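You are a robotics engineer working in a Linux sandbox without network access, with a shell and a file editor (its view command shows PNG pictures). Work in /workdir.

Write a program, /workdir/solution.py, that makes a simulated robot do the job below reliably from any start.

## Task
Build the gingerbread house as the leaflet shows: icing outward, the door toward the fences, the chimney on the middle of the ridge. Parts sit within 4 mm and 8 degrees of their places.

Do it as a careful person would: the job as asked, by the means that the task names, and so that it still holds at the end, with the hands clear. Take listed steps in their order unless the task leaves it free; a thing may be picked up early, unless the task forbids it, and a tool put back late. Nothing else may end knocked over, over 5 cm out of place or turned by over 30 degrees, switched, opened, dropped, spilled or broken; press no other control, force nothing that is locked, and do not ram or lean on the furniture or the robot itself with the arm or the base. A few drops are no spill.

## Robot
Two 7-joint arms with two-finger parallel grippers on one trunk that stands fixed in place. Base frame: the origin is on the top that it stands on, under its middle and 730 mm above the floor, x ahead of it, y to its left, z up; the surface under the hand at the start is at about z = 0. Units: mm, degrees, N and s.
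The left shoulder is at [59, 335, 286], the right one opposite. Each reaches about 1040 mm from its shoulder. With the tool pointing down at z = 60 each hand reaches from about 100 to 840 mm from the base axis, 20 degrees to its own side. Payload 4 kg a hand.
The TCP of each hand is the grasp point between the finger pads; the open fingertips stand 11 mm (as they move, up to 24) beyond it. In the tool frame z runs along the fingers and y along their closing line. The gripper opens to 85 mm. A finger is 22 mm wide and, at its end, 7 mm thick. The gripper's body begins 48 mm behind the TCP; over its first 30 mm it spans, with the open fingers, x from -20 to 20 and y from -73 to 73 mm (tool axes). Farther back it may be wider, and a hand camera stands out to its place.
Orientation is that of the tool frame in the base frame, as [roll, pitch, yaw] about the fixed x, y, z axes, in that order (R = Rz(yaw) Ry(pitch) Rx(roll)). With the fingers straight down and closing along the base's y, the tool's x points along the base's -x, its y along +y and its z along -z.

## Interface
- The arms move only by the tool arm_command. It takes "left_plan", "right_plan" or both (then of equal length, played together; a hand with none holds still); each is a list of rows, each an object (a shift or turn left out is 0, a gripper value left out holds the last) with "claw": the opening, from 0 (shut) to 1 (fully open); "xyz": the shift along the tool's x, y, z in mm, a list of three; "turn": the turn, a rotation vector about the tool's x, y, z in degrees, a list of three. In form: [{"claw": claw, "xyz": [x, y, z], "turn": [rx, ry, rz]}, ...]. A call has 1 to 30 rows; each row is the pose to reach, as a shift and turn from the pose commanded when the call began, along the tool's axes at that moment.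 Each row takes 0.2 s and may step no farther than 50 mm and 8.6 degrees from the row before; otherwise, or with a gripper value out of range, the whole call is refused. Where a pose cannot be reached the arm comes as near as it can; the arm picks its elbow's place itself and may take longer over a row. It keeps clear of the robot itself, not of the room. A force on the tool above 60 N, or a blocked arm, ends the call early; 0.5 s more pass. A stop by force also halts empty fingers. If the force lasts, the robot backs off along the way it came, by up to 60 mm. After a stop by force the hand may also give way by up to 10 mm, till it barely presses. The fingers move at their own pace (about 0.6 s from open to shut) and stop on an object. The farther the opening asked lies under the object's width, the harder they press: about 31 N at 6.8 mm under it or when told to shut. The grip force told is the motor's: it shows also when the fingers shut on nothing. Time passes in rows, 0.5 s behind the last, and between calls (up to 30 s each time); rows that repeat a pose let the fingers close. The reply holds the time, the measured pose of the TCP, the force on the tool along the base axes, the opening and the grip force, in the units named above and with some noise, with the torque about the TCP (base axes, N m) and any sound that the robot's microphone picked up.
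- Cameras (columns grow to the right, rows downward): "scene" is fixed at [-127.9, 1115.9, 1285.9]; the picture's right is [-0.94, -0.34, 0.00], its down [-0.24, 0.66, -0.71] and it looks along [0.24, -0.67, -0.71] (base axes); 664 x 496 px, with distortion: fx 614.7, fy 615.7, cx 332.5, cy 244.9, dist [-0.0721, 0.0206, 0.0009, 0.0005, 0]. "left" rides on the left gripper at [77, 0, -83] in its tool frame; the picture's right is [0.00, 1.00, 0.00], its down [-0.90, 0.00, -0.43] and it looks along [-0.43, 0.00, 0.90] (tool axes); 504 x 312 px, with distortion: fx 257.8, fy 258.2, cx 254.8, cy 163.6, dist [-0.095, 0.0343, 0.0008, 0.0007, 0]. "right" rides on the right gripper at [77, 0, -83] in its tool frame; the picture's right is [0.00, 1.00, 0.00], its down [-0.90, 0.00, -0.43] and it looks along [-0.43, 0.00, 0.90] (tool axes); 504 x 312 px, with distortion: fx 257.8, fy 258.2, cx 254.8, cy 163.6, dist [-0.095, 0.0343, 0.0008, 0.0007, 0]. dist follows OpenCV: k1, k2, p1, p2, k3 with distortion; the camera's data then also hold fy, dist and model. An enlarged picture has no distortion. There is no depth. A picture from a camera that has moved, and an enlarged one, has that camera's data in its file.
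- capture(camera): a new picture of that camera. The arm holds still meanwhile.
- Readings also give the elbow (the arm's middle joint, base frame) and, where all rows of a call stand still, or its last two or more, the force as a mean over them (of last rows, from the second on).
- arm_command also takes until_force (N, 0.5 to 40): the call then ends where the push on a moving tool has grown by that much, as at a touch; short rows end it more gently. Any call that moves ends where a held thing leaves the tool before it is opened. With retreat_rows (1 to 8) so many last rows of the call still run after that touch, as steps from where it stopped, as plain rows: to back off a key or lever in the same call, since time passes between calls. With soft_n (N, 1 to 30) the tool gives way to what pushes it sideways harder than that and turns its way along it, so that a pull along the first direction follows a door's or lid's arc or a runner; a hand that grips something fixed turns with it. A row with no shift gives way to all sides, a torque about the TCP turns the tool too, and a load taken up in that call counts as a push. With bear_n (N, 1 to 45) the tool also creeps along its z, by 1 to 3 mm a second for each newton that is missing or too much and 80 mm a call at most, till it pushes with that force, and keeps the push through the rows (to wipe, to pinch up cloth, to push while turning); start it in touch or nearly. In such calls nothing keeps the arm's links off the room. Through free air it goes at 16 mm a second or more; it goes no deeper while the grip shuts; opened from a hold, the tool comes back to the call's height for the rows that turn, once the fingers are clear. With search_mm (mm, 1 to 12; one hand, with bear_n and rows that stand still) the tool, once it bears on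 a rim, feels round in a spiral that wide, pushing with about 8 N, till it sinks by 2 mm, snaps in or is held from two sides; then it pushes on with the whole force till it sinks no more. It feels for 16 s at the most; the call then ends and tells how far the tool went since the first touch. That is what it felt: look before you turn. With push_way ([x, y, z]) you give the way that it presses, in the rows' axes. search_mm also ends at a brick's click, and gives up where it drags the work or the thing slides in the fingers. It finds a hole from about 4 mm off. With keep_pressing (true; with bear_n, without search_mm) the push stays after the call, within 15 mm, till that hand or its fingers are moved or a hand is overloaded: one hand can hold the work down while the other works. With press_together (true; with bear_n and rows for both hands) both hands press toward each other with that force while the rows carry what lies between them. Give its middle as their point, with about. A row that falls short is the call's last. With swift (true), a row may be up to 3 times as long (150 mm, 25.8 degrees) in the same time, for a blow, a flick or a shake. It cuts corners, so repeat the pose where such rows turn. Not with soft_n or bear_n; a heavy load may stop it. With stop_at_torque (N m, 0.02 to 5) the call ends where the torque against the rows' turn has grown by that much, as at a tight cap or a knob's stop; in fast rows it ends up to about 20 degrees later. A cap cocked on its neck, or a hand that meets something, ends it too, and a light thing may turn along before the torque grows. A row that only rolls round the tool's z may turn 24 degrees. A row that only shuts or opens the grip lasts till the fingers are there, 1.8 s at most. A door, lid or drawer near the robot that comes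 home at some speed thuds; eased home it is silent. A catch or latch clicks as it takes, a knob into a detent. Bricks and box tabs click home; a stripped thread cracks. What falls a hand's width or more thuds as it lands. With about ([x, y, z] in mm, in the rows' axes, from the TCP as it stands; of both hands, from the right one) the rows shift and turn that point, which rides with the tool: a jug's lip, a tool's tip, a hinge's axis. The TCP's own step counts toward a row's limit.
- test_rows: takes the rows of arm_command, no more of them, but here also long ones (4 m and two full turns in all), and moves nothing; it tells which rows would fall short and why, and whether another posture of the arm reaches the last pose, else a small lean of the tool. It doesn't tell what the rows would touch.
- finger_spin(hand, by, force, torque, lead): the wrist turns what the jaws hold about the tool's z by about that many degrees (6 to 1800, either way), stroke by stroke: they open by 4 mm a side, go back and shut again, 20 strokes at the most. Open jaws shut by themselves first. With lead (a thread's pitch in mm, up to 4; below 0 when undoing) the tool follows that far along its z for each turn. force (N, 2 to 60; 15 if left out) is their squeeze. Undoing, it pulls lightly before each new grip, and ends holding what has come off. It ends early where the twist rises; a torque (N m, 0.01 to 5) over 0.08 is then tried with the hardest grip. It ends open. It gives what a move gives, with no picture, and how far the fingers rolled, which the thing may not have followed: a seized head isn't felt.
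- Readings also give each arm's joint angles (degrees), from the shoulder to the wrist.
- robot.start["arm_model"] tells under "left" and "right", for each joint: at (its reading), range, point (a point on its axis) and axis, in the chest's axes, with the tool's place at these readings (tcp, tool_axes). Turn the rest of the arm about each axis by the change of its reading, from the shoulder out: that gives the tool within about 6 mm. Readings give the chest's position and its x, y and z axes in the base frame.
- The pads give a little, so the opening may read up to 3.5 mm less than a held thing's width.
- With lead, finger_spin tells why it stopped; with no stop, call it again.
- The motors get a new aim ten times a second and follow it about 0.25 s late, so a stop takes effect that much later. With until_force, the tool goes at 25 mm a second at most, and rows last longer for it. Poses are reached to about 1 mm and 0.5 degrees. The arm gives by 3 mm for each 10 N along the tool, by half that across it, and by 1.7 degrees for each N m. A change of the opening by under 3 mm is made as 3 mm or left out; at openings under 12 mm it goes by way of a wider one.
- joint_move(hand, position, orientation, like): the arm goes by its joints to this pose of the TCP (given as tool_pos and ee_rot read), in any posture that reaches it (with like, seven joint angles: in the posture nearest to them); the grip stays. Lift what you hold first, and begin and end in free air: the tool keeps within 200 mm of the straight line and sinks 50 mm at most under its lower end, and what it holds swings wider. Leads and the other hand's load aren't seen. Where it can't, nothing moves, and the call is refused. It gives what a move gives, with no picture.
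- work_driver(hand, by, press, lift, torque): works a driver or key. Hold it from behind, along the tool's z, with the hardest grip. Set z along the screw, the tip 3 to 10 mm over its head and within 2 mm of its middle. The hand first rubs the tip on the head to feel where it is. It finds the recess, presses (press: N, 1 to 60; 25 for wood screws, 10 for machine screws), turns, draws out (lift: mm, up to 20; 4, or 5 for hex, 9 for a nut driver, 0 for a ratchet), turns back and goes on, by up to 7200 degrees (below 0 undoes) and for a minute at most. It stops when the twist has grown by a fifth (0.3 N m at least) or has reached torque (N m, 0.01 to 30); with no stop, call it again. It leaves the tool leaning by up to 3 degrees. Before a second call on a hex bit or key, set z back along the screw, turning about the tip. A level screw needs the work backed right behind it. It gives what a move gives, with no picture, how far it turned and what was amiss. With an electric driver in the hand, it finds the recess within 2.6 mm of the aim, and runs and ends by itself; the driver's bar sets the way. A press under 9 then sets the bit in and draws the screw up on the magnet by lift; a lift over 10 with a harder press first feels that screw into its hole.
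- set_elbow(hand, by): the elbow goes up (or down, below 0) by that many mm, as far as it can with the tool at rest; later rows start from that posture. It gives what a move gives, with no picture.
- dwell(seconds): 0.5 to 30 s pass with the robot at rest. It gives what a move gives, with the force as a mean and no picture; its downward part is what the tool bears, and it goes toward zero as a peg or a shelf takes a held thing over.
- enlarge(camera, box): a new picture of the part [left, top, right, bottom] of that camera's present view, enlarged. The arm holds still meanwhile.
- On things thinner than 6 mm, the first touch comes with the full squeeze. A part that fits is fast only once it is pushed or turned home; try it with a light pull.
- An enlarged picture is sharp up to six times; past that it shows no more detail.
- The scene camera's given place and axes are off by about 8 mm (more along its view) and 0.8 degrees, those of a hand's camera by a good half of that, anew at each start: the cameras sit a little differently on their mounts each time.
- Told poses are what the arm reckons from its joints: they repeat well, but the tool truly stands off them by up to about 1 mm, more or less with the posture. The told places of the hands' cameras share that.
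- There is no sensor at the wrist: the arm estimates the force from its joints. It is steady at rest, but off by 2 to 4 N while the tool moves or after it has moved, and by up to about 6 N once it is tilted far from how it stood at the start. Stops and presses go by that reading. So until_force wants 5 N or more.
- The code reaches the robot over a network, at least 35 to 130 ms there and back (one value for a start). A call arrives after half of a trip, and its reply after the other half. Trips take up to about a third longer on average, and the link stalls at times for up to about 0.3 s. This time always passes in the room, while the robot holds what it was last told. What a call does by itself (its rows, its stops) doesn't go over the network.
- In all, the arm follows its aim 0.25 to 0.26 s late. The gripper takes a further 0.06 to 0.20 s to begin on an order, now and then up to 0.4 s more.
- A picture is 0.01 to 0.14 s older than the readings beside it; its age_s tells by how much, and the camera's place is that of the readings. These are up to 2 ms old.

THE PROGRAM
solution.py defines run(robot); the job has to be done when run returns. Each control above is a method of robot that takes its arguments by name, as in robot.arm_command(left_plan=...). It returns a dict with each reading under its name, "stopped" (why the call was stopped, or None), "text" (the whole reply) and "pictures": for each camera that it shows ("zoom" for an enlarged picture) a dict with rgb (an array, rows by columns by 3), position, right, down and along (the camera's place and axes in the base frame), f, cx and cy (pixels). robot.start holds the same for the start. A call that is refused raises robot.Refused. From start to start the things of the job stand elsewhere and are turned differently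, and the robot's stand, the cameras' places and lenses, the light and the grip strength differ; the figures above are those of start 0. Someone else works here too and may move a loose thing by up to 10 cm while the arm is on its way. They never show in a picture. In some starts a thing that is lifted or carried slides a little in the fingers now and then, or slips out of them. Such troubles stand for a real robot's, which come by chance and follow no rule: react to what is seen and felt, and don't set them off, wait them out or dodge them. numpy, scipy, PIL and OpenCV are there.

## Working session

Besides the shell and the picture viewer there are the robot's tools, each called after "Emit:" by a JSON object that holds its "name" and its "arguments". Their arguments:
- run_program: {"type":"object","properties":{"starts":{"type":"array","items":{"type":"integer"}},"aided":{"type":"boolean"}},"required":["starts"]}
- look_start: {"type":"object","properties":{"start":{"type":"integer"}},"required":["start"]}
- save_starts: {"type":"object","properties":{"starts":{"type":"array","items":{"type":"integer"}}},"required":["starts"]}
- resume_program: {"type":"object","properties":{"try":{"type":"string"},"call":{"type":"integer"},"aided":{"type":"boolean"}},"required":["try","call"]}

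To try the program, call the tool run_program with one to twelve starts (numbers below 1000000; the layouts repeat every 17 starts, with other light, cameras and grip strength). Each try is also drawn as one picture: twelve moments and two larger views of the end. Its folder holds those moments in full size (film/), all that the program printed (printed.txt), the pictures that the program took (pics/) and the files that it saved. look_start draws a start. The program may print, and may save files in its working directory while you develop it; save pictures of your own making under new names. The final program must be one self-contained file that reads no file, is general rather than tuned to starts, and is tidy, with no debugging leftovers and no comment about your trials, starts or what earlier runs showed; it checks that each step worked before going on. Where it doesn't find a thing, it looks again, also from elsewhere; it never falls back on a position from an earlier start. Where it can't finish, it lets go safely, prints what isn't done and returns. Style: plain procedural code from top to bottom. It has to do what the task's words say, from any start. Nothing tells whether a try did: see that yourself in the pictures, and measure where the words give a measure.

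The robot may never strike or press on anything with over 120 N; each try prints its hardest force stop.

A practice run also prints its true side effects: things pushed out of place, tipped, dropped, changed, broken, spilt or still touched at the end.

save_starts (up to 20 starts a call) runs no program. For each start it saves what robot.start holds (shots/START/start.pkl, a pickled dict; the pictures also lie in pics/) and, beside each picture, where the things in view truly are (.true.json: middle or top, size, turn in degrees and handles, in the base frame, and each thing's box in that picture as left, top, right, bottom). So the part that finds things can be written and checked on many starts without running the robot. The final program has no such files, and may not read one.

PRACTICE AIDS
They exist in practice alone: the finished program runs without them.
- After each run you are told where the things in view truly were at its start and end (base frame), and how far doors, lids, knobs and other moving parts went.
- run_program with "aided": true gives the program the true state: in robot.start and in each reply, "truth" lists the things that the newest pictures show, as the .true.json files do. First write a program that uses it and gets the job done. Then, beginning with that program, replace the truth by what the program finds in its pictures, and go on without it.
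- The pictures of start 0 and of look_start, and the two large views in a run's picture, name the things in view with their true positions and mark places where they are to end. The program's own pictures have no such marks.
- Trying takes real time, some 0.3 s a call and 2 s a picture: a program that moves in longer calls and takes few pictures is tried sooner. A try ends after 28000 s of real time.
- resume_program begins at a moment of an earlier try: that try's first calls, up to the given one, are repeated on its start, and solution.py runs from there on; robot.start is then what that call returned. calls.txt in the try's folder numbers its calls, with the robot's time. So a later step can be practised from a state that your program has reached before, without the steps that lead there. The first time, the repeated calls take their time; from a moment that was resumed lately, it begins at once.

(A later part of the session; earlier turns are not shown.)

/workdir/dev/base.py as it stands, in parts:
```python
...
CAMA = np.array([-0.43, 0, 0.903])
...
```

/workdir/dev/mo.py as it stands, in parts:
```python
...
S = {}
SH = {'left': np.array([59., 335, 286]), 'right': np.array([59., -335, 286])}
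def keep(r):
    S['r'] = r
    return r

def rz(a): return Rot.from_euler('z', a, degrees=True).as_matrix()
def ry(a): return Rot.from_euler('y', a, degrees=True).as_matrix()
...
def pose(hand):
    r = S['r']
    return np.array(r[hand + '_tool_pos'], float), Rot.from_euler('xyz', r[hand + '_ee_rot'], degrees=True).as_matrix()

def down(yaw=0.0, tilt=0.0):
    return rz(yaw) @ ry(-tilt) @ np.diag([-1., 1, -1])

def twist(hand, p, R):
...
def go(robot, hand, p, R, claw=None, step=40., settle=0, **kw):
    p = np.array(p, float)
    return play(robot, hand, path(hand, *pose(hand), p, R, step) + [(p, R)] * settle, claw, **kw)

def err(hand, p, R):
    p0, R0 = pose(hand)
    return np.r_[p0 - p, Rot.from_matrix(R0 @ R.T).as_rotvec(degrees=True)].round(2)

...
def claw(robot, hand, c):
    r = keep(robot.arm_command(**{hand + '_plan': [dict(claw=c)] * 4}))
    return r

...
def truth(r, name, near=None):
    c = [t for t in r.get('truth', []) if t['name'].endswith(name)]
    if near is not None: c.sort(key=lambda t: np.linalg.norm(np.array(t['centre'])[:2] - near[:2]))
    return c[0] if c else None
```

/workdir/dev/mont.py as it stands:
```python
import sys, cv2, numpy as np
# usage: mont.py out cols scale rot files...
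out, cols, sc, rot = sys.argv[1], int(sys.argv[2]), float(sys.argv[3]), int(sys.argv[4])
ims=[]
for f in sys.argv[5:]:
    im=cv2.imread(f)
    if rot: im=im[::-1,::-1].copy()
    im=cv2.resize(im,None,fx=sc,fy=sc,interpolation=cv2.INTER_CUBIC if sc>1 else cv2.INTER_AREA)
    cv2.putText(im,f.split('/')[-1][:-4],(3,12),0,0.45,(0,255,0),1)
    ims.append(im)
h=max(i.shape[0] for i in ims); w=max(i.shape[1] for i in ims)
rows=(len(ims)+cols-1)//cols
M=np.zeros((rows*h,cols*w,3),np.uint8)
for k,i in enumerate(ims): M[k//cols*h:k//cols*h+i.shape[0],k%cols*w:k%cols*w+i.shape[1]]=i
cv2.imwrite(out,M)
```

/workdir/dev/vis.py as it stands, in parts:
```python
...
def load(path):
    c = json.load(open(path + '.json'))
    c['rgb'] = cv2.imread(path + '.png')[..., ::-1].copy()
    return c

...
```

```bash
cd /workdir; f(){ grep -v "TEXT" runs/006_start$1/printed.txt | sed 's/; the commanded pose.*//; s/stopped stopped in //; s/the force on the tool changed by as much as was asked/force/; s/\.0\b//g; s/  */ /g; s/inhand//' ; }; for s in 1 3 4 6 7 8; do echo S$s; f $s | sed -n '1,/== roof right/p' | grep "END\|==" | paste - - | cut -c1-90; done; echo; f 7 | sed -n '1,/== roof right/p' | grep -v "above\|out t\| up t"| cut -c1-130 | head -40; echo; f 8 | sed -n '/== wall left/,/== wall right/p' | cut -c1-110
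```

```text
S1
== door gable left	 END t 20.7 [315, -30, 84] -90 0 [20, 148]  [ -0. 1.4 176. ] open 30
== window gable right	 END t 50 [417, -30, 84] 90 0 [20, 148]  [ -0.4 -0.8 176.6] open 30
== wall left	 END t 71.7 [367, 26, 57] 180 0 [20, 93]  [ 2.000e-01 -5.000e-01 2.033e+02] o
== wall right	 END t 96 [367, -86, 57] 0 0 [20, 93]  [ 0.5 0.5 203.6] open 30
== roof right	
S3
== door gable left	 END t 21.7 [303, -31, 83] -90 13 [19, 146]  [ 1.7 14.1 176.8] open 30
== window gable right	 END t 51.7 [427, -31, 83] 90 11 [20, 147]  [ -1.3 9.9 177.1] open 3
== wall left	 END t 76.4 [367, 20, 56] 180 13 [20, 92]  [ 0.3 -7.2 204. ] open 30
== wall right	 END t 99.7 [367, -87, 57] 0 0 [20, 93]  [ -0. -2. 203.5] open 30
== roof right	
S4
== door gable left	 END t 21.7 [316, -30, 84] -90 0 [20, 148]  [ -0.8 1. 176.3] open 30
== window gable right	 END t 50.5 [418, -29, 84] 90 0 [20, 148]  [ 0.4 0.6 176.7] open 30
== wall left	 END t 73.8 [367, 26, 57] -180 0 [20, 93]  [-3.000e-01 -2.000e-01 2.034e+02] 
== wall right	 END t 96.3 [367, -86, 57] 0 0 [20, 93]  [ -0.4 0.6 203.1] open 30
== roof right	
S6
== door gable left	 END t 24.2 [311, -30, 84] -90 5 [20, 148]  [ 0.7 5.7 176. ] open 30.1
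== window gable right	 END t 53.6 [417, -29, 84] 90 0 [20, 148]  [ 1.3 -0.7 175.4] open 30
== wall left	 END t 78.8 [366, 26, 57] -180 0 [20, 93]  [ -0. -0.4 203.2] open 30.1
== wall right	 END t 102 [368, -86, 57] 0 0 [20, 93]  [ -2.1 0.4 202.7] open 30.1
== roof right	
S7
== door gable left	 END t 22.2 [314, -29, 84] -90 0 [20, 148]  [ -0.8 3.4 177. ] open 30
== window gable right	 END t 52 [416, -31, 84] 90 0 [20, 148]  [ -1.9 -0.5 176.2] open 30
== wall left	 END t 71 [403, 108, 34] 149 72 [11, 57]  [-36.3 82.3 226.7] open 30
== wall right	 END t 95.1 [367, -87, 57] 0 0 [20, 93]  [ -0.7 -0.6 202.8] open 30
== roof right	
S8
== door gable left	 END t 22.1 [315, -30, 84] -90 0 [20, 148]  [ 0.3 1.5 176.1] open 30
== window gable right	 END t 52.6 [406, -30, 83] 90 11 [20, 147]  [ 0. -11. 177.2] open 30
== wall left	 END t 86.9 [371, 20, 77] 173 47 [19, 134]  [ -0.6 -6.6 183.4] open 30
== wall right	 END t 110.8 [368, -87, 57] 0 0 [20, 93]  [-6.000e-01 -1.000e-01 2.032e+02] 
== roof right	

== door gable left
 grip t 9.3 [470, 240, 76] -90 0 [12, 140]  [-0.8 1.4 61.4] open 4.3
 across t 14 [314, -29, 175] -90 0 [111, 239]  [-0.8 1.4 61. ] open 4.1
 over t 15.5 [316, -29, 104] -90 0 [39, 168]  [-0.1 1.3 61.1] open 4.1
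 row 9 (left hand): force
 down t 19.1 [315, -30, 84] -90 0 [20, 148]  [-0.4 2. 61.4] open 4.1
 END t 22.2 [314, -29, 84] -90 0 [20, 148]  [ -0.8 3.4 177. ] open 30
== window gable right
 grip t 35 [472, -300, 76] -90 0 [12, 140]  [ 0.7 0.1 62.2] open 4.8
 across t 43.5 [417, -29, 224] 90 0 [159, 288]  [ 0.9 -0. 61.6] open 4.8
 over t 45.4 [417, -28, 103] 90 0 [39, 168]  [ 1.4 0.3 62.4] open 4.8
 row 9 (right hand): force
 down t 48.9 [416, -31, 84] 90 0 [20, 148]  [ 0.7 -0.6 62.3] open 4.8
 END t 52 [416, -31, 84] 90 0 [20, 148]  [ -1.9 -0.5 176.2] open 30
== wall left
 grip t 60.2 [412, 230, 49] -90 0 [12, 85]  [ 0.4 0.6 38.9] open 5.2
 row 8 (left hand): the held thing left the tool
 across t 65.5 [396, 96, 39] 153 66 [11, 68]  [ 9.8 -24.8 196.1] open 0
 over t 67.7 [403, 108, 34] 149 72 [11, 57]  [-36.4 82. 81.7] open 0
 END t 71 [403, 108, 34] 149 72 [11, 57]  [-36.3 82.3 226.7] open 30
== wall right
 grip t 80.4 [412, -290, 49] -90 0 [12, 85]  [-1.5 -0.1 38.7] open 5.2
 across t 86.2 [369, -86, 197] 0 0 [160, 234]  [-2.1 0.7 39. ] open 5.2
 over t 88.2 [369, -86, 75] 0 0 [39, 112]  [-2.1 0.3 39.3] open 5.2
 row 9 (right hand): force
 down t 91.7 [367, -87, 57] 0 0 [20, 93]  [-1.8 -0.2 38.8] open 5.2
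 END t 95.1 [367, -87, 57] 0 0 [20, 93]  [ -0.7 -0.6 202.8] open 30
== roof right

== wall left
 above t 56.9 [412, 230, 49] -90 0 [12, 85]  [ 0.8 0.2 181.2] open 30
 grip t 61.3 [412, 231, 49] -90 0 [12, 85]  [-0.8 -0.1 38.5] open 5.3
 out t 62.6 [412, 230, 73] -90 0 [37, 110]  [-0.4 0.5 39. ] open 5.3
 up t 64 [411, 230, 198] -90 0 [161, 235]  [-0.2 -0.2 39. ] open 5.3
 across t 67 [369, 25, 196] -180 0 [159, 232]  [-0.7 -0.3 38.8] open 5.3
 over t 68.8 [377, 29, 90] 179 42 [33, 147]  [-11.6 0.2 31.4] open 5.3
 row 3 (left hand): force
 down t 71 [369, 24, 76] 180 41 [19, 133]  [-12.2 -0.8 31.2] open 4.8
 over t 72 [377, 25, 84] 180 41 [27, 141]  [-11.8 -0.6 30.9] open 4.8
 row 5 (left hand): force
 down t 74.6 [369, 27, 76] -180 42 [19, 133]  [-12.2 -0.4 31.1] open 4.8
 over t 75.6 [376, 27, 84] 180 41 [27, 141]  [-12.4 -0.1 30.8] open 4.8
 row 5 (left hand): force
 down t 78.3 [369, 26, 76] 180 42 [19, 134]  [-11.9 -0.3 31.2] open 4.8
 over t 79.3 [376, 26, 83] -180 41 [26, 141]  [-11.7 -0.5 31.4] open 4.8
 row 5 (left hand): force
 down t 81.9 [369, 27, 76] -180 41 [19, 133]  [-11.5 -0.1 31.3] open 4.8
 END t 86.9 [371, 20, 77] 173 47 [19, 134]  [ -0.6 -6.6 183.4] open 30
== wall right
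```

View /workdir/runs/006_start7/film.png

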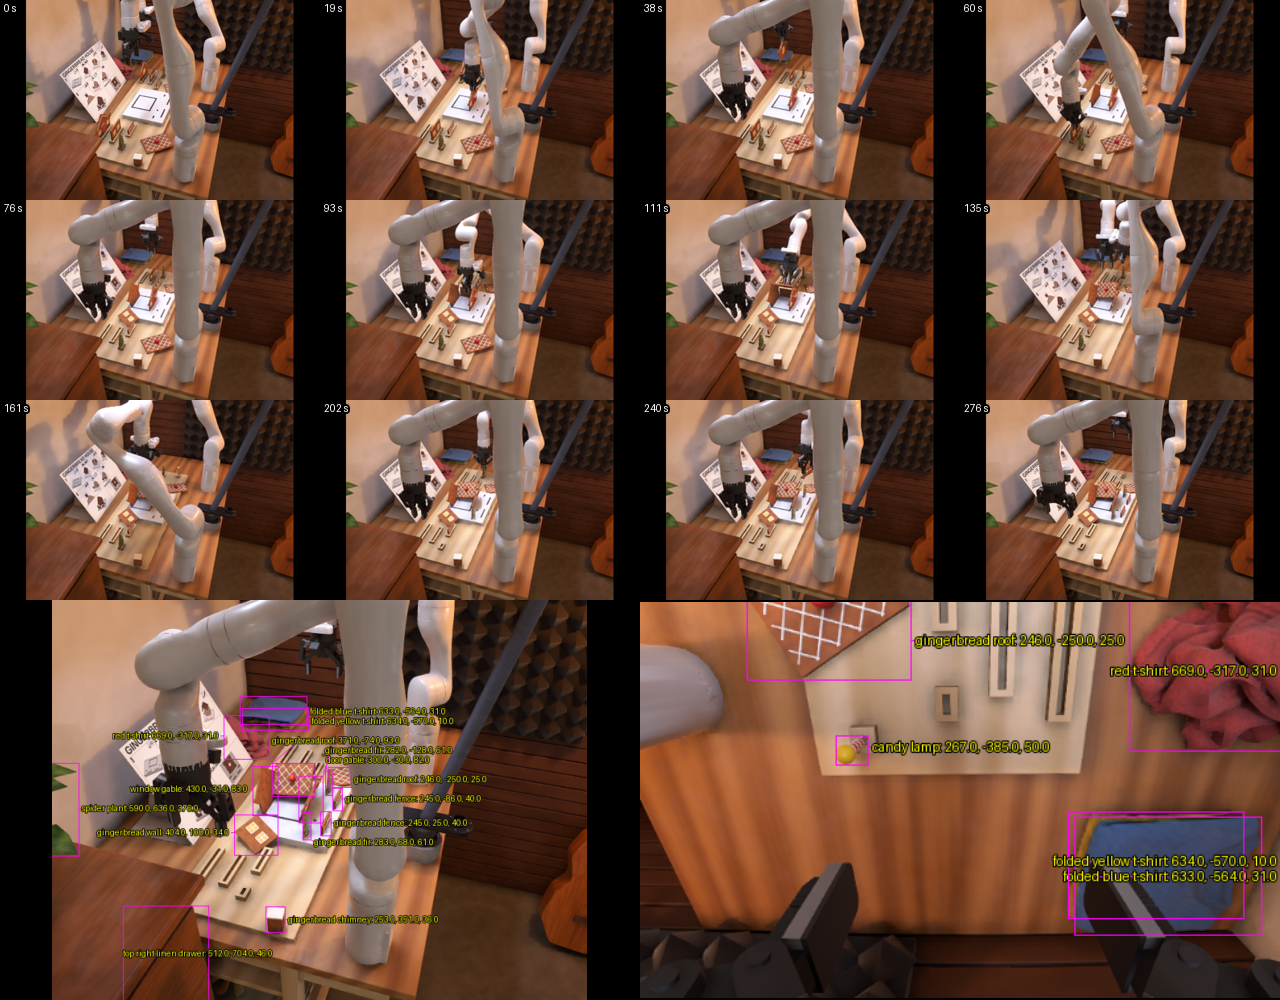

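```bash
cd /workdir; f(){ grep -v "TEXT" runs/006_start$1/printed.txt | sed 's/; the commanded pose.*//; s/stopped stopped in //; s/the force on the tool changed by as much as was asked/force/; s/\.0\b//g; s/  */ /g; s/inhand//' ; }; f 3 | sed -n '1,/== wall right/p' | grep -v "above\|out t\| up t\|across"| cut -c1-130; f 8 | sed -n '/== window/,/== wall left/p' | grep -v "above\|out t\| up t\|across"| cut -c1-130;  P=runs/006_start3/pics; python3 dev/mont.py /tmp/a.png 3 1 1 $(ls $P/*.png | sed -n '5,6p;8,9p;11,12p')
```

```text
== door gable left
 grip t 9.8 [470, 240, 76] -90 0 [12, 140]  [-0.3 1.9 61.8] open 4.8
 over t 16.2 [316, -30, 103] -90 1 [39, 167]  [ 0.1 1.2 61.9] open 4.8
 row 8 (left hand): force
 down t 18.7 [316, -31, 84] -90 0 [20, 148]  [ 0.6 1.3 62.2] open 4.8
 END t 21.7 [303, -31, 83] -90 13 [19, 146]  [ 1.7 14.1 176.8] open 30
== window gable right
 grip t 35 [472, -300, 76] -90 0 [12, 140]  [-0.2 -0.4 62. ] open 5.2
 over t 46.2 [417, -30, 103] 90 0 [39, 167]  [ 0.1 0.7 61.8] open 5.2
 row 8 (right hand): force
 down t 48.7 [417, -31, 84] 90 0 [20, 148]  [-1. 0.4 62.1] open 5.2
 END t 51.7 [427, -31, 83] 90 11 [20, 147]  [ -1.3 9.9 177.1] open 30
== wall left
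 grip t 61.1 [412, 230, 49] -90 0 [12, 85]  [-1.4 -0.2 38.6] open 4.8
 over t 69.3 [368, 28, 76] -180 0 [39, 112]  [-0.9 0.6 38.6] open 4.4
 row 8 (left hand): force
 down t 72.8 [367, 26, 57] -180 0 [20, 93]  [-1.3 0.3 38.3] open 4.4
 END t 76.4 [367, 20, 56] 180 13 [20, 92]  [ 0.3 -7.2 204. ] open 30
== wall right
== window gable right
 grip t 35.2 [473, -300, 76] -90 0 [12, 140]  [-0.6 -0.6 62.5] open 5.3
 over t 46.1 [417, -32, 102] 90 0 [38, 167]  [-1.2 0.8 63.1] open 5.3
 row 8 (right hand): force
 down t 49.5 [417, -31, 84] 90 0 [20, 148]  [-2.4 0.7 62.9] open 5.3
 END t 52.6 [406, -30, 83] 90 11 [20, 147]  [ 0. -11. 177.2] open 30
== wall left
```

View /tmp/a.png

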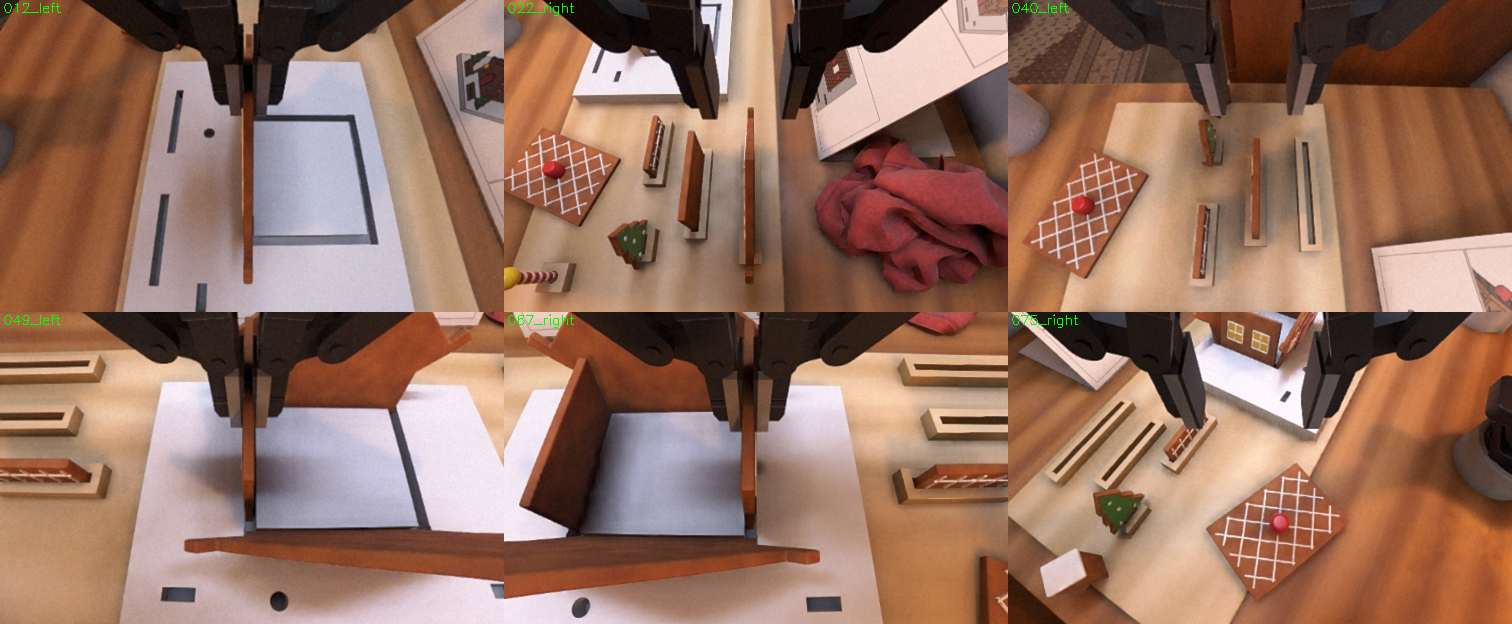

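```bash
cd /workdir; cat > /tmp/an.py <<'EOF'
import re,numpy as np,json
for s in [1,3,4,6,7,8]:
    T=[t for c in ('scene','left','right') for t in json.load(open(f'shots/{s}/pics/000_{c}.true.json'))['things']]
    for l in open(f'runs/006_start{s}/printed.txt'):
        if l.startswith('=='): name=l[3:].strip(); prev=None
        m=re.match(r'\s+(\w+) t ([\d.]+) (\[.*?\]) (\S+) (\d+) \[.*?\] inhand \[(.*?)\] open (\S+)',l)
        if not m: continue
        v=np.array(m[6].split(),float); c=np.array(eval(m[3]))
        if m[1] in('above','grip'):
            d=min(np.linalg.norm(c-t['centre']) for t in T)
            if d>3: print(s,name,'moved',m[1],c,d)
        if m[1] in('out','up','across','over') and prev is not None and np.abs(v-prev).max()>1.9: print(s,name,m[1],m[2],prev,v,m[4],m[5])
        prev=v
EOF
python3 /tmp/an.py
cat > dev/e5.py <<'EOF'
def tr(name, near, tag, hand='left'):
    t = truth(S['r'], name, np.array(near)); r = S['r']
    print(tag, t and (t['centre'], t['yaw'], t['tilt']), r[hand + '_tool_pos'], 'F', r[hand + '_ft_force'], 'o', r[hand + '_opening'], r[hand + '_grasp_force'], file=S['f'], flush=True)

def run(robot):
    S['f'] = open('log.txt', 'w')
    keep(robot.start)
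    B = np.array(truth(robot.start, 'base')['centre']) + [0, 0, 11]
    go(robot, 'right', [400, -330, 280], down(-90))
    hand, name, h = 'left', 'door gable', 126
    p = np.array([472, 240, 12 + h]); R = down(90)
    go(robot, hand, [p[0], p[1], 230], R, claw=.2); robot.capture(camera=hand)
    go(robot, hand, p, R, settle=2)
    for w in (10, 7, 4, 1):
        claw(robot, hand, w / 85); tr(name, p, 'grip %d' % w)
    go(robot, hand, p + [0, 0, 40], R, step=8)
    q = B + [-15, 0, h + 5]
    go(robot, hand, q, R, settle=2)
    go(robot, hand, q - [0, 0, 24], R, step=3, until_force=6); tr(name, q, 'down')
    # stiffness of slot: move sideways
    q = pose(hand)[0] + [0, 0, 1]
    go(robot, hand, q, R, settle=1)
    for dy in (1, 2, 3, 4, 0, -1, -2, -3, -4, 0):
        go(robot, hand, q + [0, dy, 0], R, settle=1); tr(name, q, 'dy %d' % dy)
    for dx in (1, 2, 3, 4, 6, 0, -2, -4, -6, 0):
        go(robot, hand, q + [dx, 0, 0], R, settle=1); tr(name, q, 'dx %d' % dx)
    for w in (4, 7, 10, 13, 20, 30):
        claw(robot, hand, w / 85); tr(name, q, 'open %d' % w)
    for dx in (14, 16, 18, 21, 25, 30, 0, -14, -16, -18, -21, -25, -30, 0):
        go(robot, hand, q + [dx, 0, 0], R, step=3, settle=1); tr(name, q, 'push %d' % dx)
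    keep(robot.dwell(seconds=5)); tr(name, q, 'dwell')
    go(robot, hand, q + [0, 0, 100], R); tr(name, q, 'up')
    # grip force on the fence, lengthwise, and on the chimney
    R = down(180); p = np.array([357, 180, 48])
    go(robot, hand, [357, 180, 230], R, claw=1); robot.capture(camera=hand)
    go(robot, hand, p, R, settle=1)
    for w in (76, 72, 69, 66, 63):
        claw(robot, hand, w / 85); tr('fence', p, 'fence %d' % w)
    claw(robot, hand, 1)
    go(robot, hand, [357, 180, 230], R)
    t = truth(robot.start, 'chimney'); p = np.array(t['centre']) + [0, 0, 25]; R = down(t['yaw'] % 180 + 90)
    go(robot, hand, p + [0, 0, 170], R, claw=.6); robot.capture(camera=hand)
    go(robot, hand, p, R, settle=1)
    for w in (39, 36, 33, 30):
        claw(robot, hand, w / 85); tr('chimney', p, 'chimney %d' % w)
    claw(robot, hand, .6)
    go(robot, hand, p + [0, 0, 170], R)
    hand = 'right'; p = np.array([267, -385, 12 + 67.5 + 12]); R = down(-90)
    go(robot, hand, [300, -385, 230], R, claw=.45); robot.capture(camera=hand)
    go(robot, hand, p + [0, 0, 60], R, settle=1); robot.capture(camera=hand)
    go(robot, hand, p, R, settle=1)
    for w in (22, 19, 16, 13):
        claw(robot, hand, w / 85); tr('lamp', p, 'lamp %d' % w, hand)
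    robot.capture(camera=hand)
    go(robot, hand, p + [0, 0, 60], R, step=10); tr('lamp', p, 'lamp up', hand)
    robot.capture(camera=hand)
    go(robot, hand, p + [100, 0, 150], R); tr('lamp', p, 'lamp up', hand)
    q = B + [-53, 40, 84]
    go(robot, hand, q + [0, 0, 130], down(-20, 0), settle=1); tr('lamp', q, 'lamp across', hand)
    go(robot, hand, q, down(-20, 0), settle=1); tr('lamp', q, 'lamp over', hand)
    robot.capture(camera=hand)
    go(robot, hand, q - [0, 0, 24], down(-20), step=3, until_force=6); tr('lamp', q, 'down', hand)
    claw(robot, hand, .3); tr('lamp', q, 'open', hand)
    go(robot, hand, q + [0, 0, 130], down(-20, 0), settle=1); tr('lamp', q, 'up', hand)
EOF
cat dev/mo.py dev/e5.py > solution.py
```

```text
4 roof left across 130.1 [ 0.6  0.3 20.2] [-0.1 -0.  25.5] 86.0 39
4 chimney up 146.2 [ 0.1  1.3 58.9] [  0.4  -0.5 214.5] 165.0 0
4 chimney over 149.4 [  0.4  -0.5 214.5] [104.7 385.8 212.9] 165.0 0
7 wall left across 65.5 [-0.  -0.5 39.3] [  9.8 -24.8 196.1] 153.0 66
7 wall left over 67.7 [  9.8 -24.8 196.1] [-36.4  82.   81.7] 149.0 72
7 roof left up 129.1 [137.1 -24.6 172.1] [ 80.1 -34.8 187.3] 118.0 0
7 roof left across 133.1 [ 80.1 -34.8 187.3] [  39.3 -100.5  132.2] 100.0 39
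7 roof left over 135.1 [  39.3 -100.5  132.2] [  42.3 -139.7  111.3] 100.0 39
7 chimney up 154.3 [-3.9 -5.4 73.8] [  0.5  -1.4 213.4] -168.0 0
7 chimney over 157.9 [  0.5  -1.4 213.4] [113.4 381.7 211.3] -168.0 0
7 fir right across 206.3 [-0.2  0.3 41.4] [ 0.2  0.  48.3] -90.0 0
8 wall left over 68.8 [-0.7 -0.3 38.8] [-11.6   0.2  31.4] 179.0 42
```

Emit:
{"name": "run_program", "arguments": {"starts": [3], "aided": true}}

```text
start 3: the program ran to its end; ended at 133 s after 92 calls; force stops 0; side effects: none; picture: runs/007_start3/film.png
truly, at the start (base frame, mm): door gable middle [470.0, 240.0, 76.0], turned -90.0 degrees; window gable middle [472.0, -300.0, 76.0], turned -90.0 degrees; gingerbread wall middle [412.0, 230.0, 49.0], turned -90.0 degrees; gingerbread wall middle [412.0, -290.0, 49.0], turned -90.0 degrees; gingerbread fir middle [357.0, 290.0, 53.0], turned -90.0 degrees; gingerbread fir middle [357.0, -350.0, 53.0], turned -90.0 degrees; gingerbread fence middle [357.0, 180.0, 32.0], turned -90.0 degrees; gingerbread fence middle [357.0, -240.0, 32.0], turned -90.0 degrees; gingerbread roof middle [212.0, 216.0, 25.0], turned 158.0 degrees; gingerbread roof middle [230.0, -267.0, 25.0], turned -110.0 degrees; gingerbread chimney middle [357.0, 361.0, 36.0], turned 62.0 degrees; slotted base middle [332.0, -30.0, 23.0], turned -90.0 degrees; gingerbread leaflet middle [649.0, -31.0, 133.0], turned -88.0 degrees; pastry board middle [357.0, -30.0, 13.0], turned -90.0 degrees; red t-shirt middle [669.0, -317.0, 31.0], its own corners (two of the hem, then the upper outer ends) [[646.0, -346.0, 1.0], [654.0, -283.0, 1.0], [645.0, -230.0, 4.0], [707.0, -356.0, 1.0]], the middle of its top edge [681.0, -296.0, 58.0], 19%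 lying open
truly, at the end (base frame, mm): door gable middle [304.0, -29.0, 83.0], turned -90.0 degrees; window gable middle [472.0, -300.0, 76.0], turned -90.0 degrees; gingerbread wall middle [412.0, 230.0, 49.0], turned -90.0 degrees; gingerbread wall middle [412.0, -290.0, 49.0], turned -90.0 degrees; gingerbread fir middle [357.0, 290.0, 53.0], turned -90.0 degrees; gingerbread fir middle [357.0, -350.0, 53.0], turned -90.0 degrees; gingerbread fence middle [357.0, 181.0, 32.0], turned -90.0 degrees; gingerbread fence middle [357.0, -240.0, 32.0], turned -90.0 degrees; gingerbread roof middle [212.0, 216.0, 25.0], turned 158.0 degrees; gingerbread roof middle [230.0, -267.0, 25.0], turned -110.0 degrees; gingerbread chimney middle [357.0, 361.0, 36.0], turned 62.0 degrees; candy lamp middle [279.0, 10.0, 58.0], turned -20.0 degrees; slotted base middle [332.0, -30.0, 23.0], turned -90.0 degrees; pastry board middle [357.0, -30.0, 13.0], turned -90.0 degrees; gingerbread leaflet middle [649.0, -31.0, 133.0], turned -88.0 degrees; spider plant middle [590.0, 636.0, 376.0], turned -90.0 degrees
truly, parts that move: top right linen drawer slides from 0 (shut) to 304 (open) mm: 0 at the start, 0 to 0 on the way, 0 at the end
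   stopped stopped in row 8 (left hand): the force on the tool changed by as much as was asked; the commanded pose now lies on the row's line, as far along as the tool got
   stopped stopped in row 9 (right hand): the force on the tool changed by as much as was asked; the commanded pose now lies on the row's line, as far along as the tool got
```

```bash
cd /workdir; sed 's/\.0\b//g' runs/007_start3/log.txt
```

```text
grip 10 ([470, 240, 76], -90, 0) [472.3, 240.6, 138.4] F [-0.4, -1.1, -1.5] o 9.6 0
grip 7 ([471, 240, 76], -90, 0) [472.3, 240.6, 138.4] F [-0.4, -1.1, -1.6] o 7.2 0.1
grip 4 ([471, 240, 76], -90, 0) [472.2, 240.6, 138.3] F [-0.7, -1, -1.3] o 5.6 27.2
grip 1 ([471, 240, 76], -90, 0) [472.2, 240.6, 138.3] F [-0.4, -1.1, -1.6] o 5.2 26.4
down ([316, -30, 84], -90, 0) [317.4, -29.5, 146.4] F [0.1, -2.3, 0.6] o 5.2 26.2
dy 1 ([316, -29, 86], -90, 0) [316.9, -28.4, 147.9] F [1, -1.4, -1.7] o 5.2 26.4
dy 2 ([316, -29, 85], -89, 0) [317.5, -28.3, 147.5] F [0.8, -2.2, -1.5] o 5.2 26.3
dy 3 ([316, -29, 85], -90, 0) [317.2, -28, 147.4] F [0.4, -4.7, -2.4] o 5.2 26.3
dy 4 ([316, -28, 86], -90, 1) [317.6, -27, 148.3] F [0, -6.4, -1] o 5.2 25.9
dy 0 ([316, -29, 85], -90, 1) [317.9, -27.9, 146.8] F [-0.2, -4.1, -1.8] o 5.2 25.9
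dy -1 ([316, -29, 84], -90, 0) [317.1, -28.6, 146.7] F [0.5, -1.1, -1.3] o 5.2 26.5
dy -2 ([316, -31, 85], -90, 0) [317.4, -30.2, 147.3] F [0.2, 2.1, -2] o 5.2 26
dy -3 ([315, -31, 85], -89, 0) [316.8, -30.7, 147] F [-0.5, 5.5, -1.1] o 5.2 26.1
dy -4 ([317, -32, 86], -90, 2) [318, -33, 147.7] F [-0.7, 5.1, 0.8] o 5.2 26.2
dy 0 ([316, -31, 84], -90, 0) [317, -30.7, 146.8] F [0.3, 3.1, -2.3] o 5.2 26.4
dx 1 ([317, -32, 86], -90, 1) [318.2, -31.1, 148.1] F [1.2, 1.9, -2.7] o 5.2 26.1
dx 2 ([317, -31, 85], -90, 1) [319.2, -30.3, 146.9] F [-1.2, -0.1, -0.6] o 5.2 26.2
dx 3 ([318, -30, 86], -90, 2) [320.1, -30.4, 148] F [-2.5, -1.4, -1.3] o 5.2 26.2
dx 4 ([318, -30, 86], -90, 2) [320.7, -30, 148.3] F [-3.2, -2.2, -1.1] o 5.2 26.3
dx 6 ([319, -30, 85], -90, 3) [322.5, -29.7, 147] F [-5.2, -2.6, -0.5] o 5.6 26.5
dx 0 ([318, -30, 85], -90, 1) [319.4, -29.3, 147.1] F [-2.5, -3.5, -2.1] o 5.2 25.7
dx -2 ([316, -30, 85], -90, 1) [316.9, -28.9, 147.6] F [1.1, -3.2, -2.4] o 4.8 25.3
dx -4 ([314, -30, 85], -90, 1) [314.3, -29.3, 147.4] F [2.1, -3.4, -1.7] o 4.8 26.1
dx -6 ([312, -30, 85], -90, 2) [312, -29.2, 147.8] F [3.7, -2, -2.9] o 5.2 26.1
dx 0 ([314, -30, 84], -90, 0) [315.4, -29.4, 146.7] F [1.1, -0.4, -0.4] o 4.8 26
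open 4 ([314, -30, 84], -90, 0) [315.3, -29.5, 146.7] F [1.4, -0.2, -0.6] o 4.8 25.4
open 7 ([314, -29, 84], -90, 0) [315, -29.7, 146.5] F [-0.4, -1.3, -2.5] o 8 0.1
open 10 ([313, -29, 84], -90, 1) [315, -29.7, 146.5] F [-0.5, -1.1, -2.4] o 10 0.1
open 13 ([313, -29, 84], -90, 2) [315, -29.7, 146.5] F [-0.3, -1.1, -2.4] o 12.8 0
open 20 ([313, -29, 84], -90, 2) [315, -29.7, 146.5] F [-0.4, -0.9, -2.4] o 20 0
open 30 ([313, -29, 84], -90, 2) [315, -29.8, 146.4] F [-0.1, -1, -2.6] o 30 0
push 14 ([317, -29, 84], -90, 2) [331.3, -29.2, 147.3] F [0.3, -1.1, -1.1] o 30 0.1
push 16 ([327, -29, 83], -90, 12) [334.1, -29, 147.3] F [0.4, -1, -0.4] o 30 0
push 18 ([327, -29, 83], -90, 12) [334.8, -29.4, 147.1] F [0.1, -0.7, -0.4] o 30 0.1
push 21 ([327, -29, 83], -90, 12) [339.1, -29.8, 147.7] F [-0.3, -1.6, -1.2] o 30 0
push 25 ([327, -29, 83], -90, 12) [341.9, -29.4, 147.5] F [-1, -2.9, 0.1] o 30 0
push 30 ([327, -29, 83], -90, 12) [347.1, -29.5, 147.7] F [-1.4, -1, -0.4] o 30 0
push 0 ([321, -30, 84], -90, 7) [317.3, -29.7, 147.1] F [1.3, -1.5, -0.7] o 30 0
push -14 ([314, -30, 84], -90, 0) [303.6, -29.2, 147.6] F [1.1, -1, -1] o 30 0
push -16 ([313, -30, 84], -90, 2) [301.8, -30, 147.6] F [0.9, 0.2, -0.5] o 30 0
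push -18 ([309, -30, 84], -90, 6) [298.9, -29.2, 147.4] F [1.4, 0.1, -1] o 30 0
push -21 ([304, -30, 83], -90, 12) [296.9, -29.6, 147.5] F [0.5, 0.5, -0.7] o 30 0.2
push -25 ([304, -30, 83], -90, 12) [292.6, -29.6, 147.3] F [1.3, -0.8, 0.4] o 30 0
push -30 ([304, -30, 83], -90, 12) [286.7, -29.1, 147.2] F [2, -0.7, -0.5] o 30 0
push 0 ([310, -29, 84], -90, 6) [317.4, -29.4, 147] F [-0.6, 0.8, -0.1] o 30 0
dwell ([310, -29, 84], -90, 6) [317.3, -29.5, 147.1] F [-0.6, 0.6, 0] o 30 0.2
up ([304, -29, 83], -90, 12) [317.5, -30, 248.1] F [0.2, -1.4, -2.1] o 30 0.1
fence 76 ([357, 180, 32], -90, 0) [356.4, 181.1, 47.8] F [-0.2, -1, -1.2] o 76 0.1
fence 72 ([357, 180, 32], -90, 0) [356.4, 181.1, 47.8] F [-0.1, -1.2, -1] o 72.4 0.1
fence 69 ([357, 181, 32], -90, 0) [356.4, 180.8, 47.9] F [0.1, -0.6, -0.5] o 69.6 0.7
fence 66 ([357, 181, 32], -90, 0) [356.5, 180.7, 48.3] F [0.2, -0.8, 0.8] o 67.6 5.4
fence 63 ([357, 181, 32], -90, 0) [356.6, 180.7, 48.7] F [-0.1, -0.3, 1.8] o 66.4 10.7
chimney 39 ([357, 361, 36], 62, 0) [357.2, 360.1, 60.7] F [-0.3, -1.2, 0.7] o 39.2 0
chimney 36 ([357, 361, 36], 62, 0) [357.2, 360.1, 60.7] F [-0.6, -0.9, 0.7] o 36.4 0
chimney 33 ([357, 361, 36], 62, 0) [357.3, 360.1, 60.9] F [-0.5, -1.3, 0.7] o 33.2 0.8
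chimney 30 ([357, 361, 36], 62, 0) [357.3, 360.1, 61.1] F [-0.4, -0.9, 1.6] o 32.4 7.7
lamp 22 ([267, -385, 50], -90, 0) [267, -385.8, 90.9] F [0.5, 0.9, -0.1] o 22.4 0.1
lamp 19 ([267, -385, 50], -90, 0) [267.1, -385.8, 90.9] F [0.5, 0.9, -0.1] o 19.2 0.1
lamp 16 ([267, -385, 50], -90, 0) [267.1, -385.8, 90.9] F [0.5, 0.9, -0.2] o 16.4 0.7
lamp 13 ([267, -385, 50], -90, 0) [267.1, -385.8, 90.9] F [0.4, 0.9, -0.1] o 16.4 10.5
lamp up ([267, -384, 111], -90, 0) [267.2, -384.5, 152.1] F [0.7, -0.6, -0.5] o 16.4 10.5
lamp up ([367, -384, 200], -90, 1) [367.5, -385, 240.9] F [0.3, -0.3, -1.6] o 16.4 10.4
lamp across ([279, 11, 207], -20, 0) [278.9, 10.7, 247.4] F [0.5, -1.3, -0.3] o 16.4 10.3
lamp over ([279, 9, 77], -20, 0) [279.3, 9.2, 118.2] F [-0.6, 0.2, -0.4] o 16.4 10.7
down ([279, 10, 58], -20, 0) [279.2, 10.5, 98.7] F [-0.6, -0.9, 1.1] o 16.4 10.8
open ([279, 10, 58], -20, 0) [279.3, 10.5, 98.7] F [-0.4, -1, 0.8] o 25.6 0.1
up ([279, 10, 58], -20, 0) [278.3, 10, 248.1] F [-0.1, 1.1, -0.7] o 25.6 0
```

```bash
cd /workdir; for d in runs/00[5-7]*; do echo $d $(stat -c %y $d/solution.py | cut -c12-19) $(stat -c %y $d/film.png | cut -c12-19) $(stat -c %y $d | cut -c12-19) $(ls $d/pics/*.png | wc -l); done; P=runs/007_start3/pics; Q=runs/006_start1/pics; ls $Q/*.png | xargs -n1 basename | tr '\n' ' '; python3 dev/mont.py /tmp/a.png 3 1 1 $(ls $P/*.png | tail -5) $(ls $Q/*.png | sed -n '17,19p;24,27p')
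```

```text
runs/005_start0 12:08:36 00:00:00 12:11:45 15
runs/006_start1 12:13:27 00:00:00 12:18:50 31
runs/006_start3 12:13:27 00:00:00 12:19:22 31
runs/006_start4 12:13:27 00:00:00 12:18:58 31
runs/006_start6 12:13:39 00:00:00 12:19:45 31
runs/006_start7 12:13:26 00:00:00 12:18:59 31
runs/006_start8 12:13:41 00:00:00 12:20:24 31
runs/007_start3 12:58:36 00:00:00 13:01:30 11
000_left.png 000_right.png 000_scene.png 004_left.png 012_left.png 022_right.png 032_right.png 041_left.png 050_left.png 058_right.png 067_right.png 074_right.png 077_right.png 084_right.png 089_right.png 093_left.png 095_left.png 102_left.png 107_left.png 109_left.png 111_left.png 117_left.png 122_left.png 126_left.png 134_left.png 144_right.png 152_right.png 159_right.png 168_right.png 176_left.png 184_left.png 
```

View /tmp/a.png

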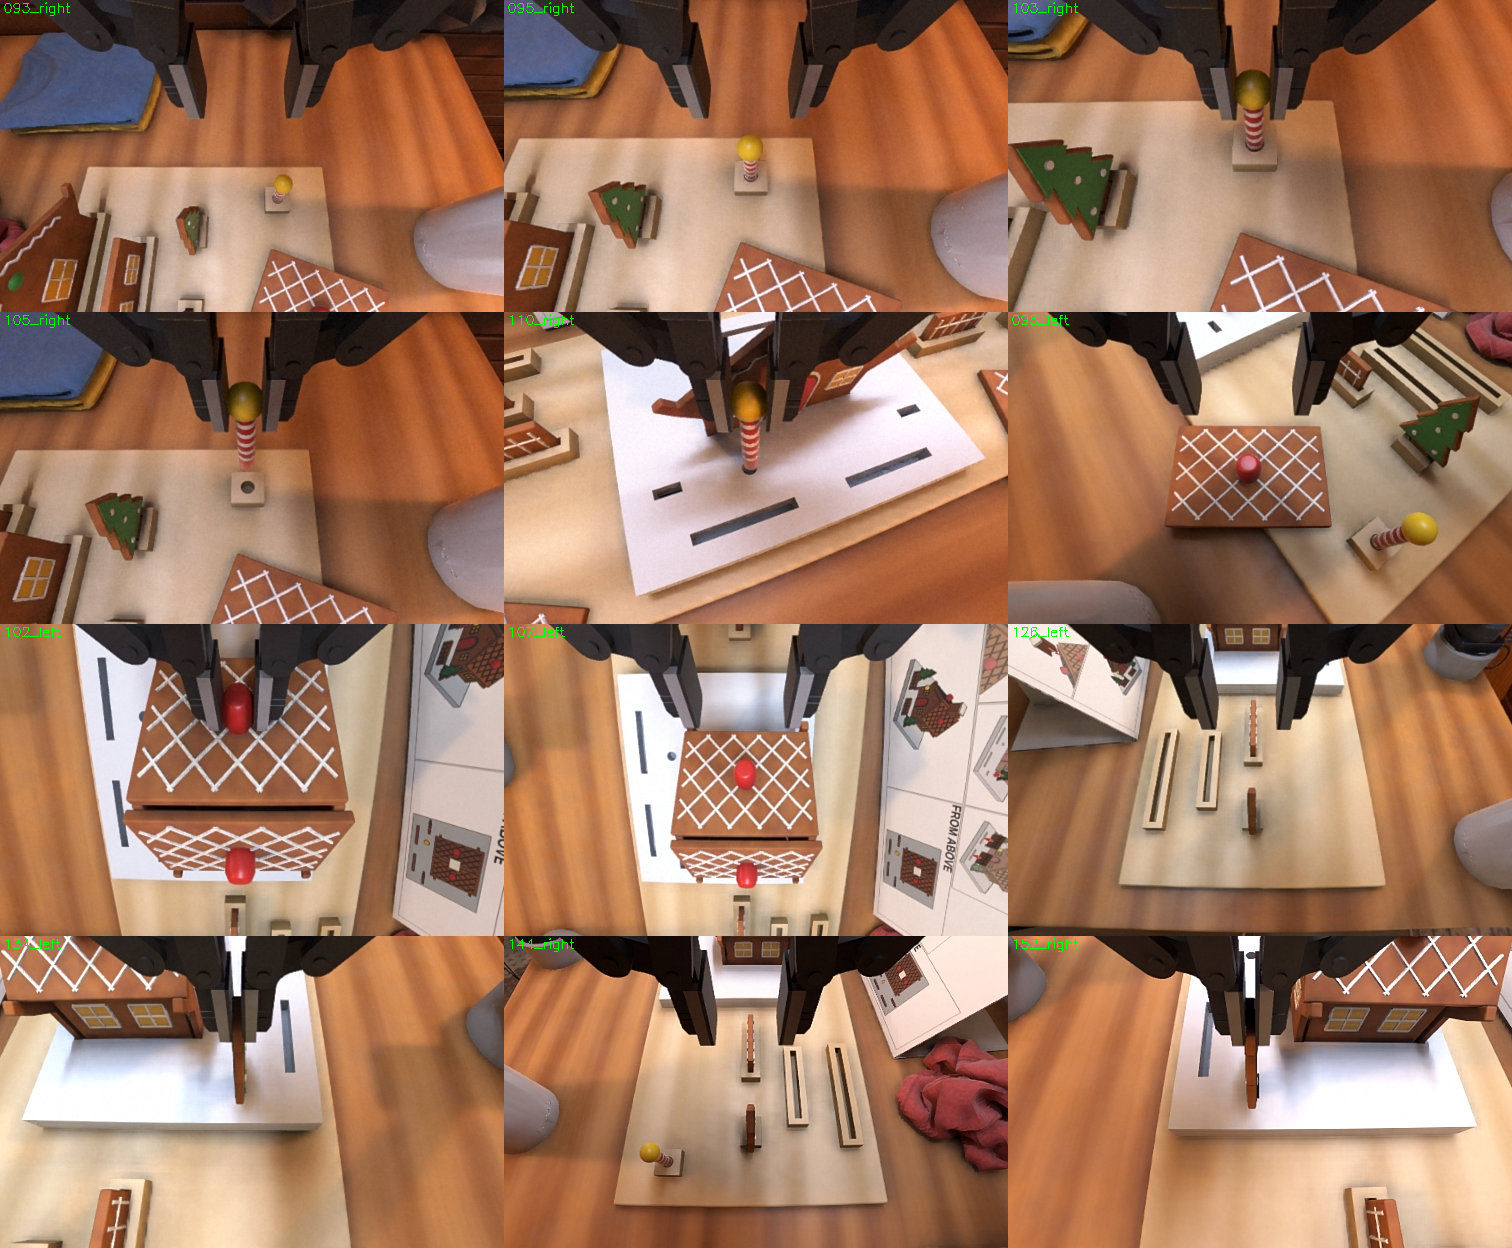

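```bash
cd /workdir; cat > dev/e6.py <<'EOF'
CAMP = np.array([77., 0, -83]); CAMA = np.array([-0.43, 0, 0.903])
PICS = []
def snap(robot, hand, tag, pt=None, half=60):
    if pt is None:
        r = robot.capture(camera=hand); c = r['pictures'][hand]
    else:
        p, R = pose(hand); v = R.T @ (np.array(pt, float) - p - R @ CAMP)
        x, y, z = v[1], v @ np.array([-0.903, 0, -0.43]), v @ CAMA
        r2 = (x * x + y * y) / z / z; k = 1 - 0.095 * r2 + 0.0343 * r2 * r2
        u, w = 254.8 + 257.8 * x / z * k, 163.6 + 258.2 * y / z * k
        h = max(half * 258 / z, 42); u = np.clip(u, h, 504 - h); w = np.clip(w, h * .62, 312 - h * .62)
        r = robot.enlarge(camera=hand, box=[int(u - h), int(w - h * .62), int(u + h), int(w + h * .62)]); c = r['pictures']['zoom']
    PICS.append(dict(tag=tag, hand=hand, pic=c, reading={k: v for k, v in S['r'].items() if k not in ('pictures', 'text')}, truth=r['truth']))
    pickle.dump(PICS, open('views.pkl', 'wb'))

def look(robot, hand, pt, dist, yaw=0., pitch=0., off=12., tag=''):
    R = down(yaw, pitch - 25.5 + off)
    a = rz(yaw) @ ry(-pitch) @ [0, 0, -1.]
    p = np.array(pt, float) - a * dist - R @ CAMP
    r = go(robot, hand, p, R, settle=2)
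    print(tag, hand, p.round(), err(hand, p, R), 'elbow', r[hand + '_elbow'], r[hand + '_joint angles'], round(twist(hand, p, R)), file=S['f'], flush=True)
    snap(robot, hand, tag)

def park(robot, hand):
    s = 1 if hand == 'left' else -1
    go(robot, hand, [380, 380 * s, 300], down(70 * s))

def run(robot):
    S['f'] = open('log.txt', 'w')
    keep(robot.start)
    B = np.array(truth(robot.start, 'base')['centre']) + [0, 0, 11]
    ch = truth(robot.start, 'chimney')
    for hand in SH:
        r = keep(robot.set_elbow(hand=hand, by=150)); print(r['t'], r[hand + '_elbow'], r[hand + '_joint angles'], file=S['f'])
    park(robot, 'right')
    for hand, s in (('left', 1), ('right', -1)):
        look(robot, hand, [310, 0, 34], 400, 0, 0, tag='over')
        look(robot, hand, B, 300, 0, 40, tag='cal')
        look(robot, hand, B, 290, 90 * s, 25, tag='cal')
        look(robot, hand, B, 310, 180 * s, 10, tag='cal')
        look(robot, hand, B, 300, 260 * s, 15, tag='cal')
        look(robot, hand, B + [-40, 270 * s, 0], 400, 180 * s, 5, tag='top')
        look(robot, hand, B + [20, 270 * s, 20], 350, 50 * s, 30, tag='side')
        look(robot, hand, B + [60, 270 * s, 20], 350, 20 * s, 35, tag='side')
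        if ch['centre'][:2] in ([359., 350.], [181., 346.]):
            if hand == 'left':
                for yaw in (ch['yaw'] % 90 + 90, ch['yaw'] % 90 + 180):
                    look(robot, hand, ch['centre'], 290, yaw, 45, tag='chim'); snap(robot, hand, 'chim', ch['centre'])
                t = truth(robot.start, 'roof', np.array([230, 200]))
                look(robot, hand, t['centre'], 300, t['yaw'] % 180 + (180 if t['yaw'] % 180 < 100 else 0), 5, tag='roof'); snap(robot, hand, 'roof', t['centre'], 85)
                look(robot, hand, t['centre'], 300, 180, 45, tag='roof'); snap(robot, hand, 'roof', t['centre'], 40)
            else:
                look(robot, hand, [267, -385, 50], 290, -90, 50, tag='lamp'); snap(robot, hand, 'lamp', [267, -385, 50])
                look(robot, hand, [472, -300, 76], 330, -10, 45, tag='wg'); snap(robot, hand, 'wg', [472, -300, 86], 95)
                go(robot, hand, [380, -100, 240], down(0), settle=1)
                go(robot, 'left', [380, 190, 300], down(270, 45), settle=2); snap(robot, 'left', 'grip')
                claw(robot, hand, .08); snap(robot, 'left', 'grip')
                go(robot, hand, [380, -100, 240], down(-90), settle=1); snap(robot, 'left', 'grip')
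                claw(robot, hand, .5); snap(robot, 'left', 'grip')
                claw(robot, hand, 1); snap(robot, 'left', 'grip')
        park(robot, hand)
EOF
cat dev/mo.py dev/e6.py > solution.py
```

```text
(no output)
```

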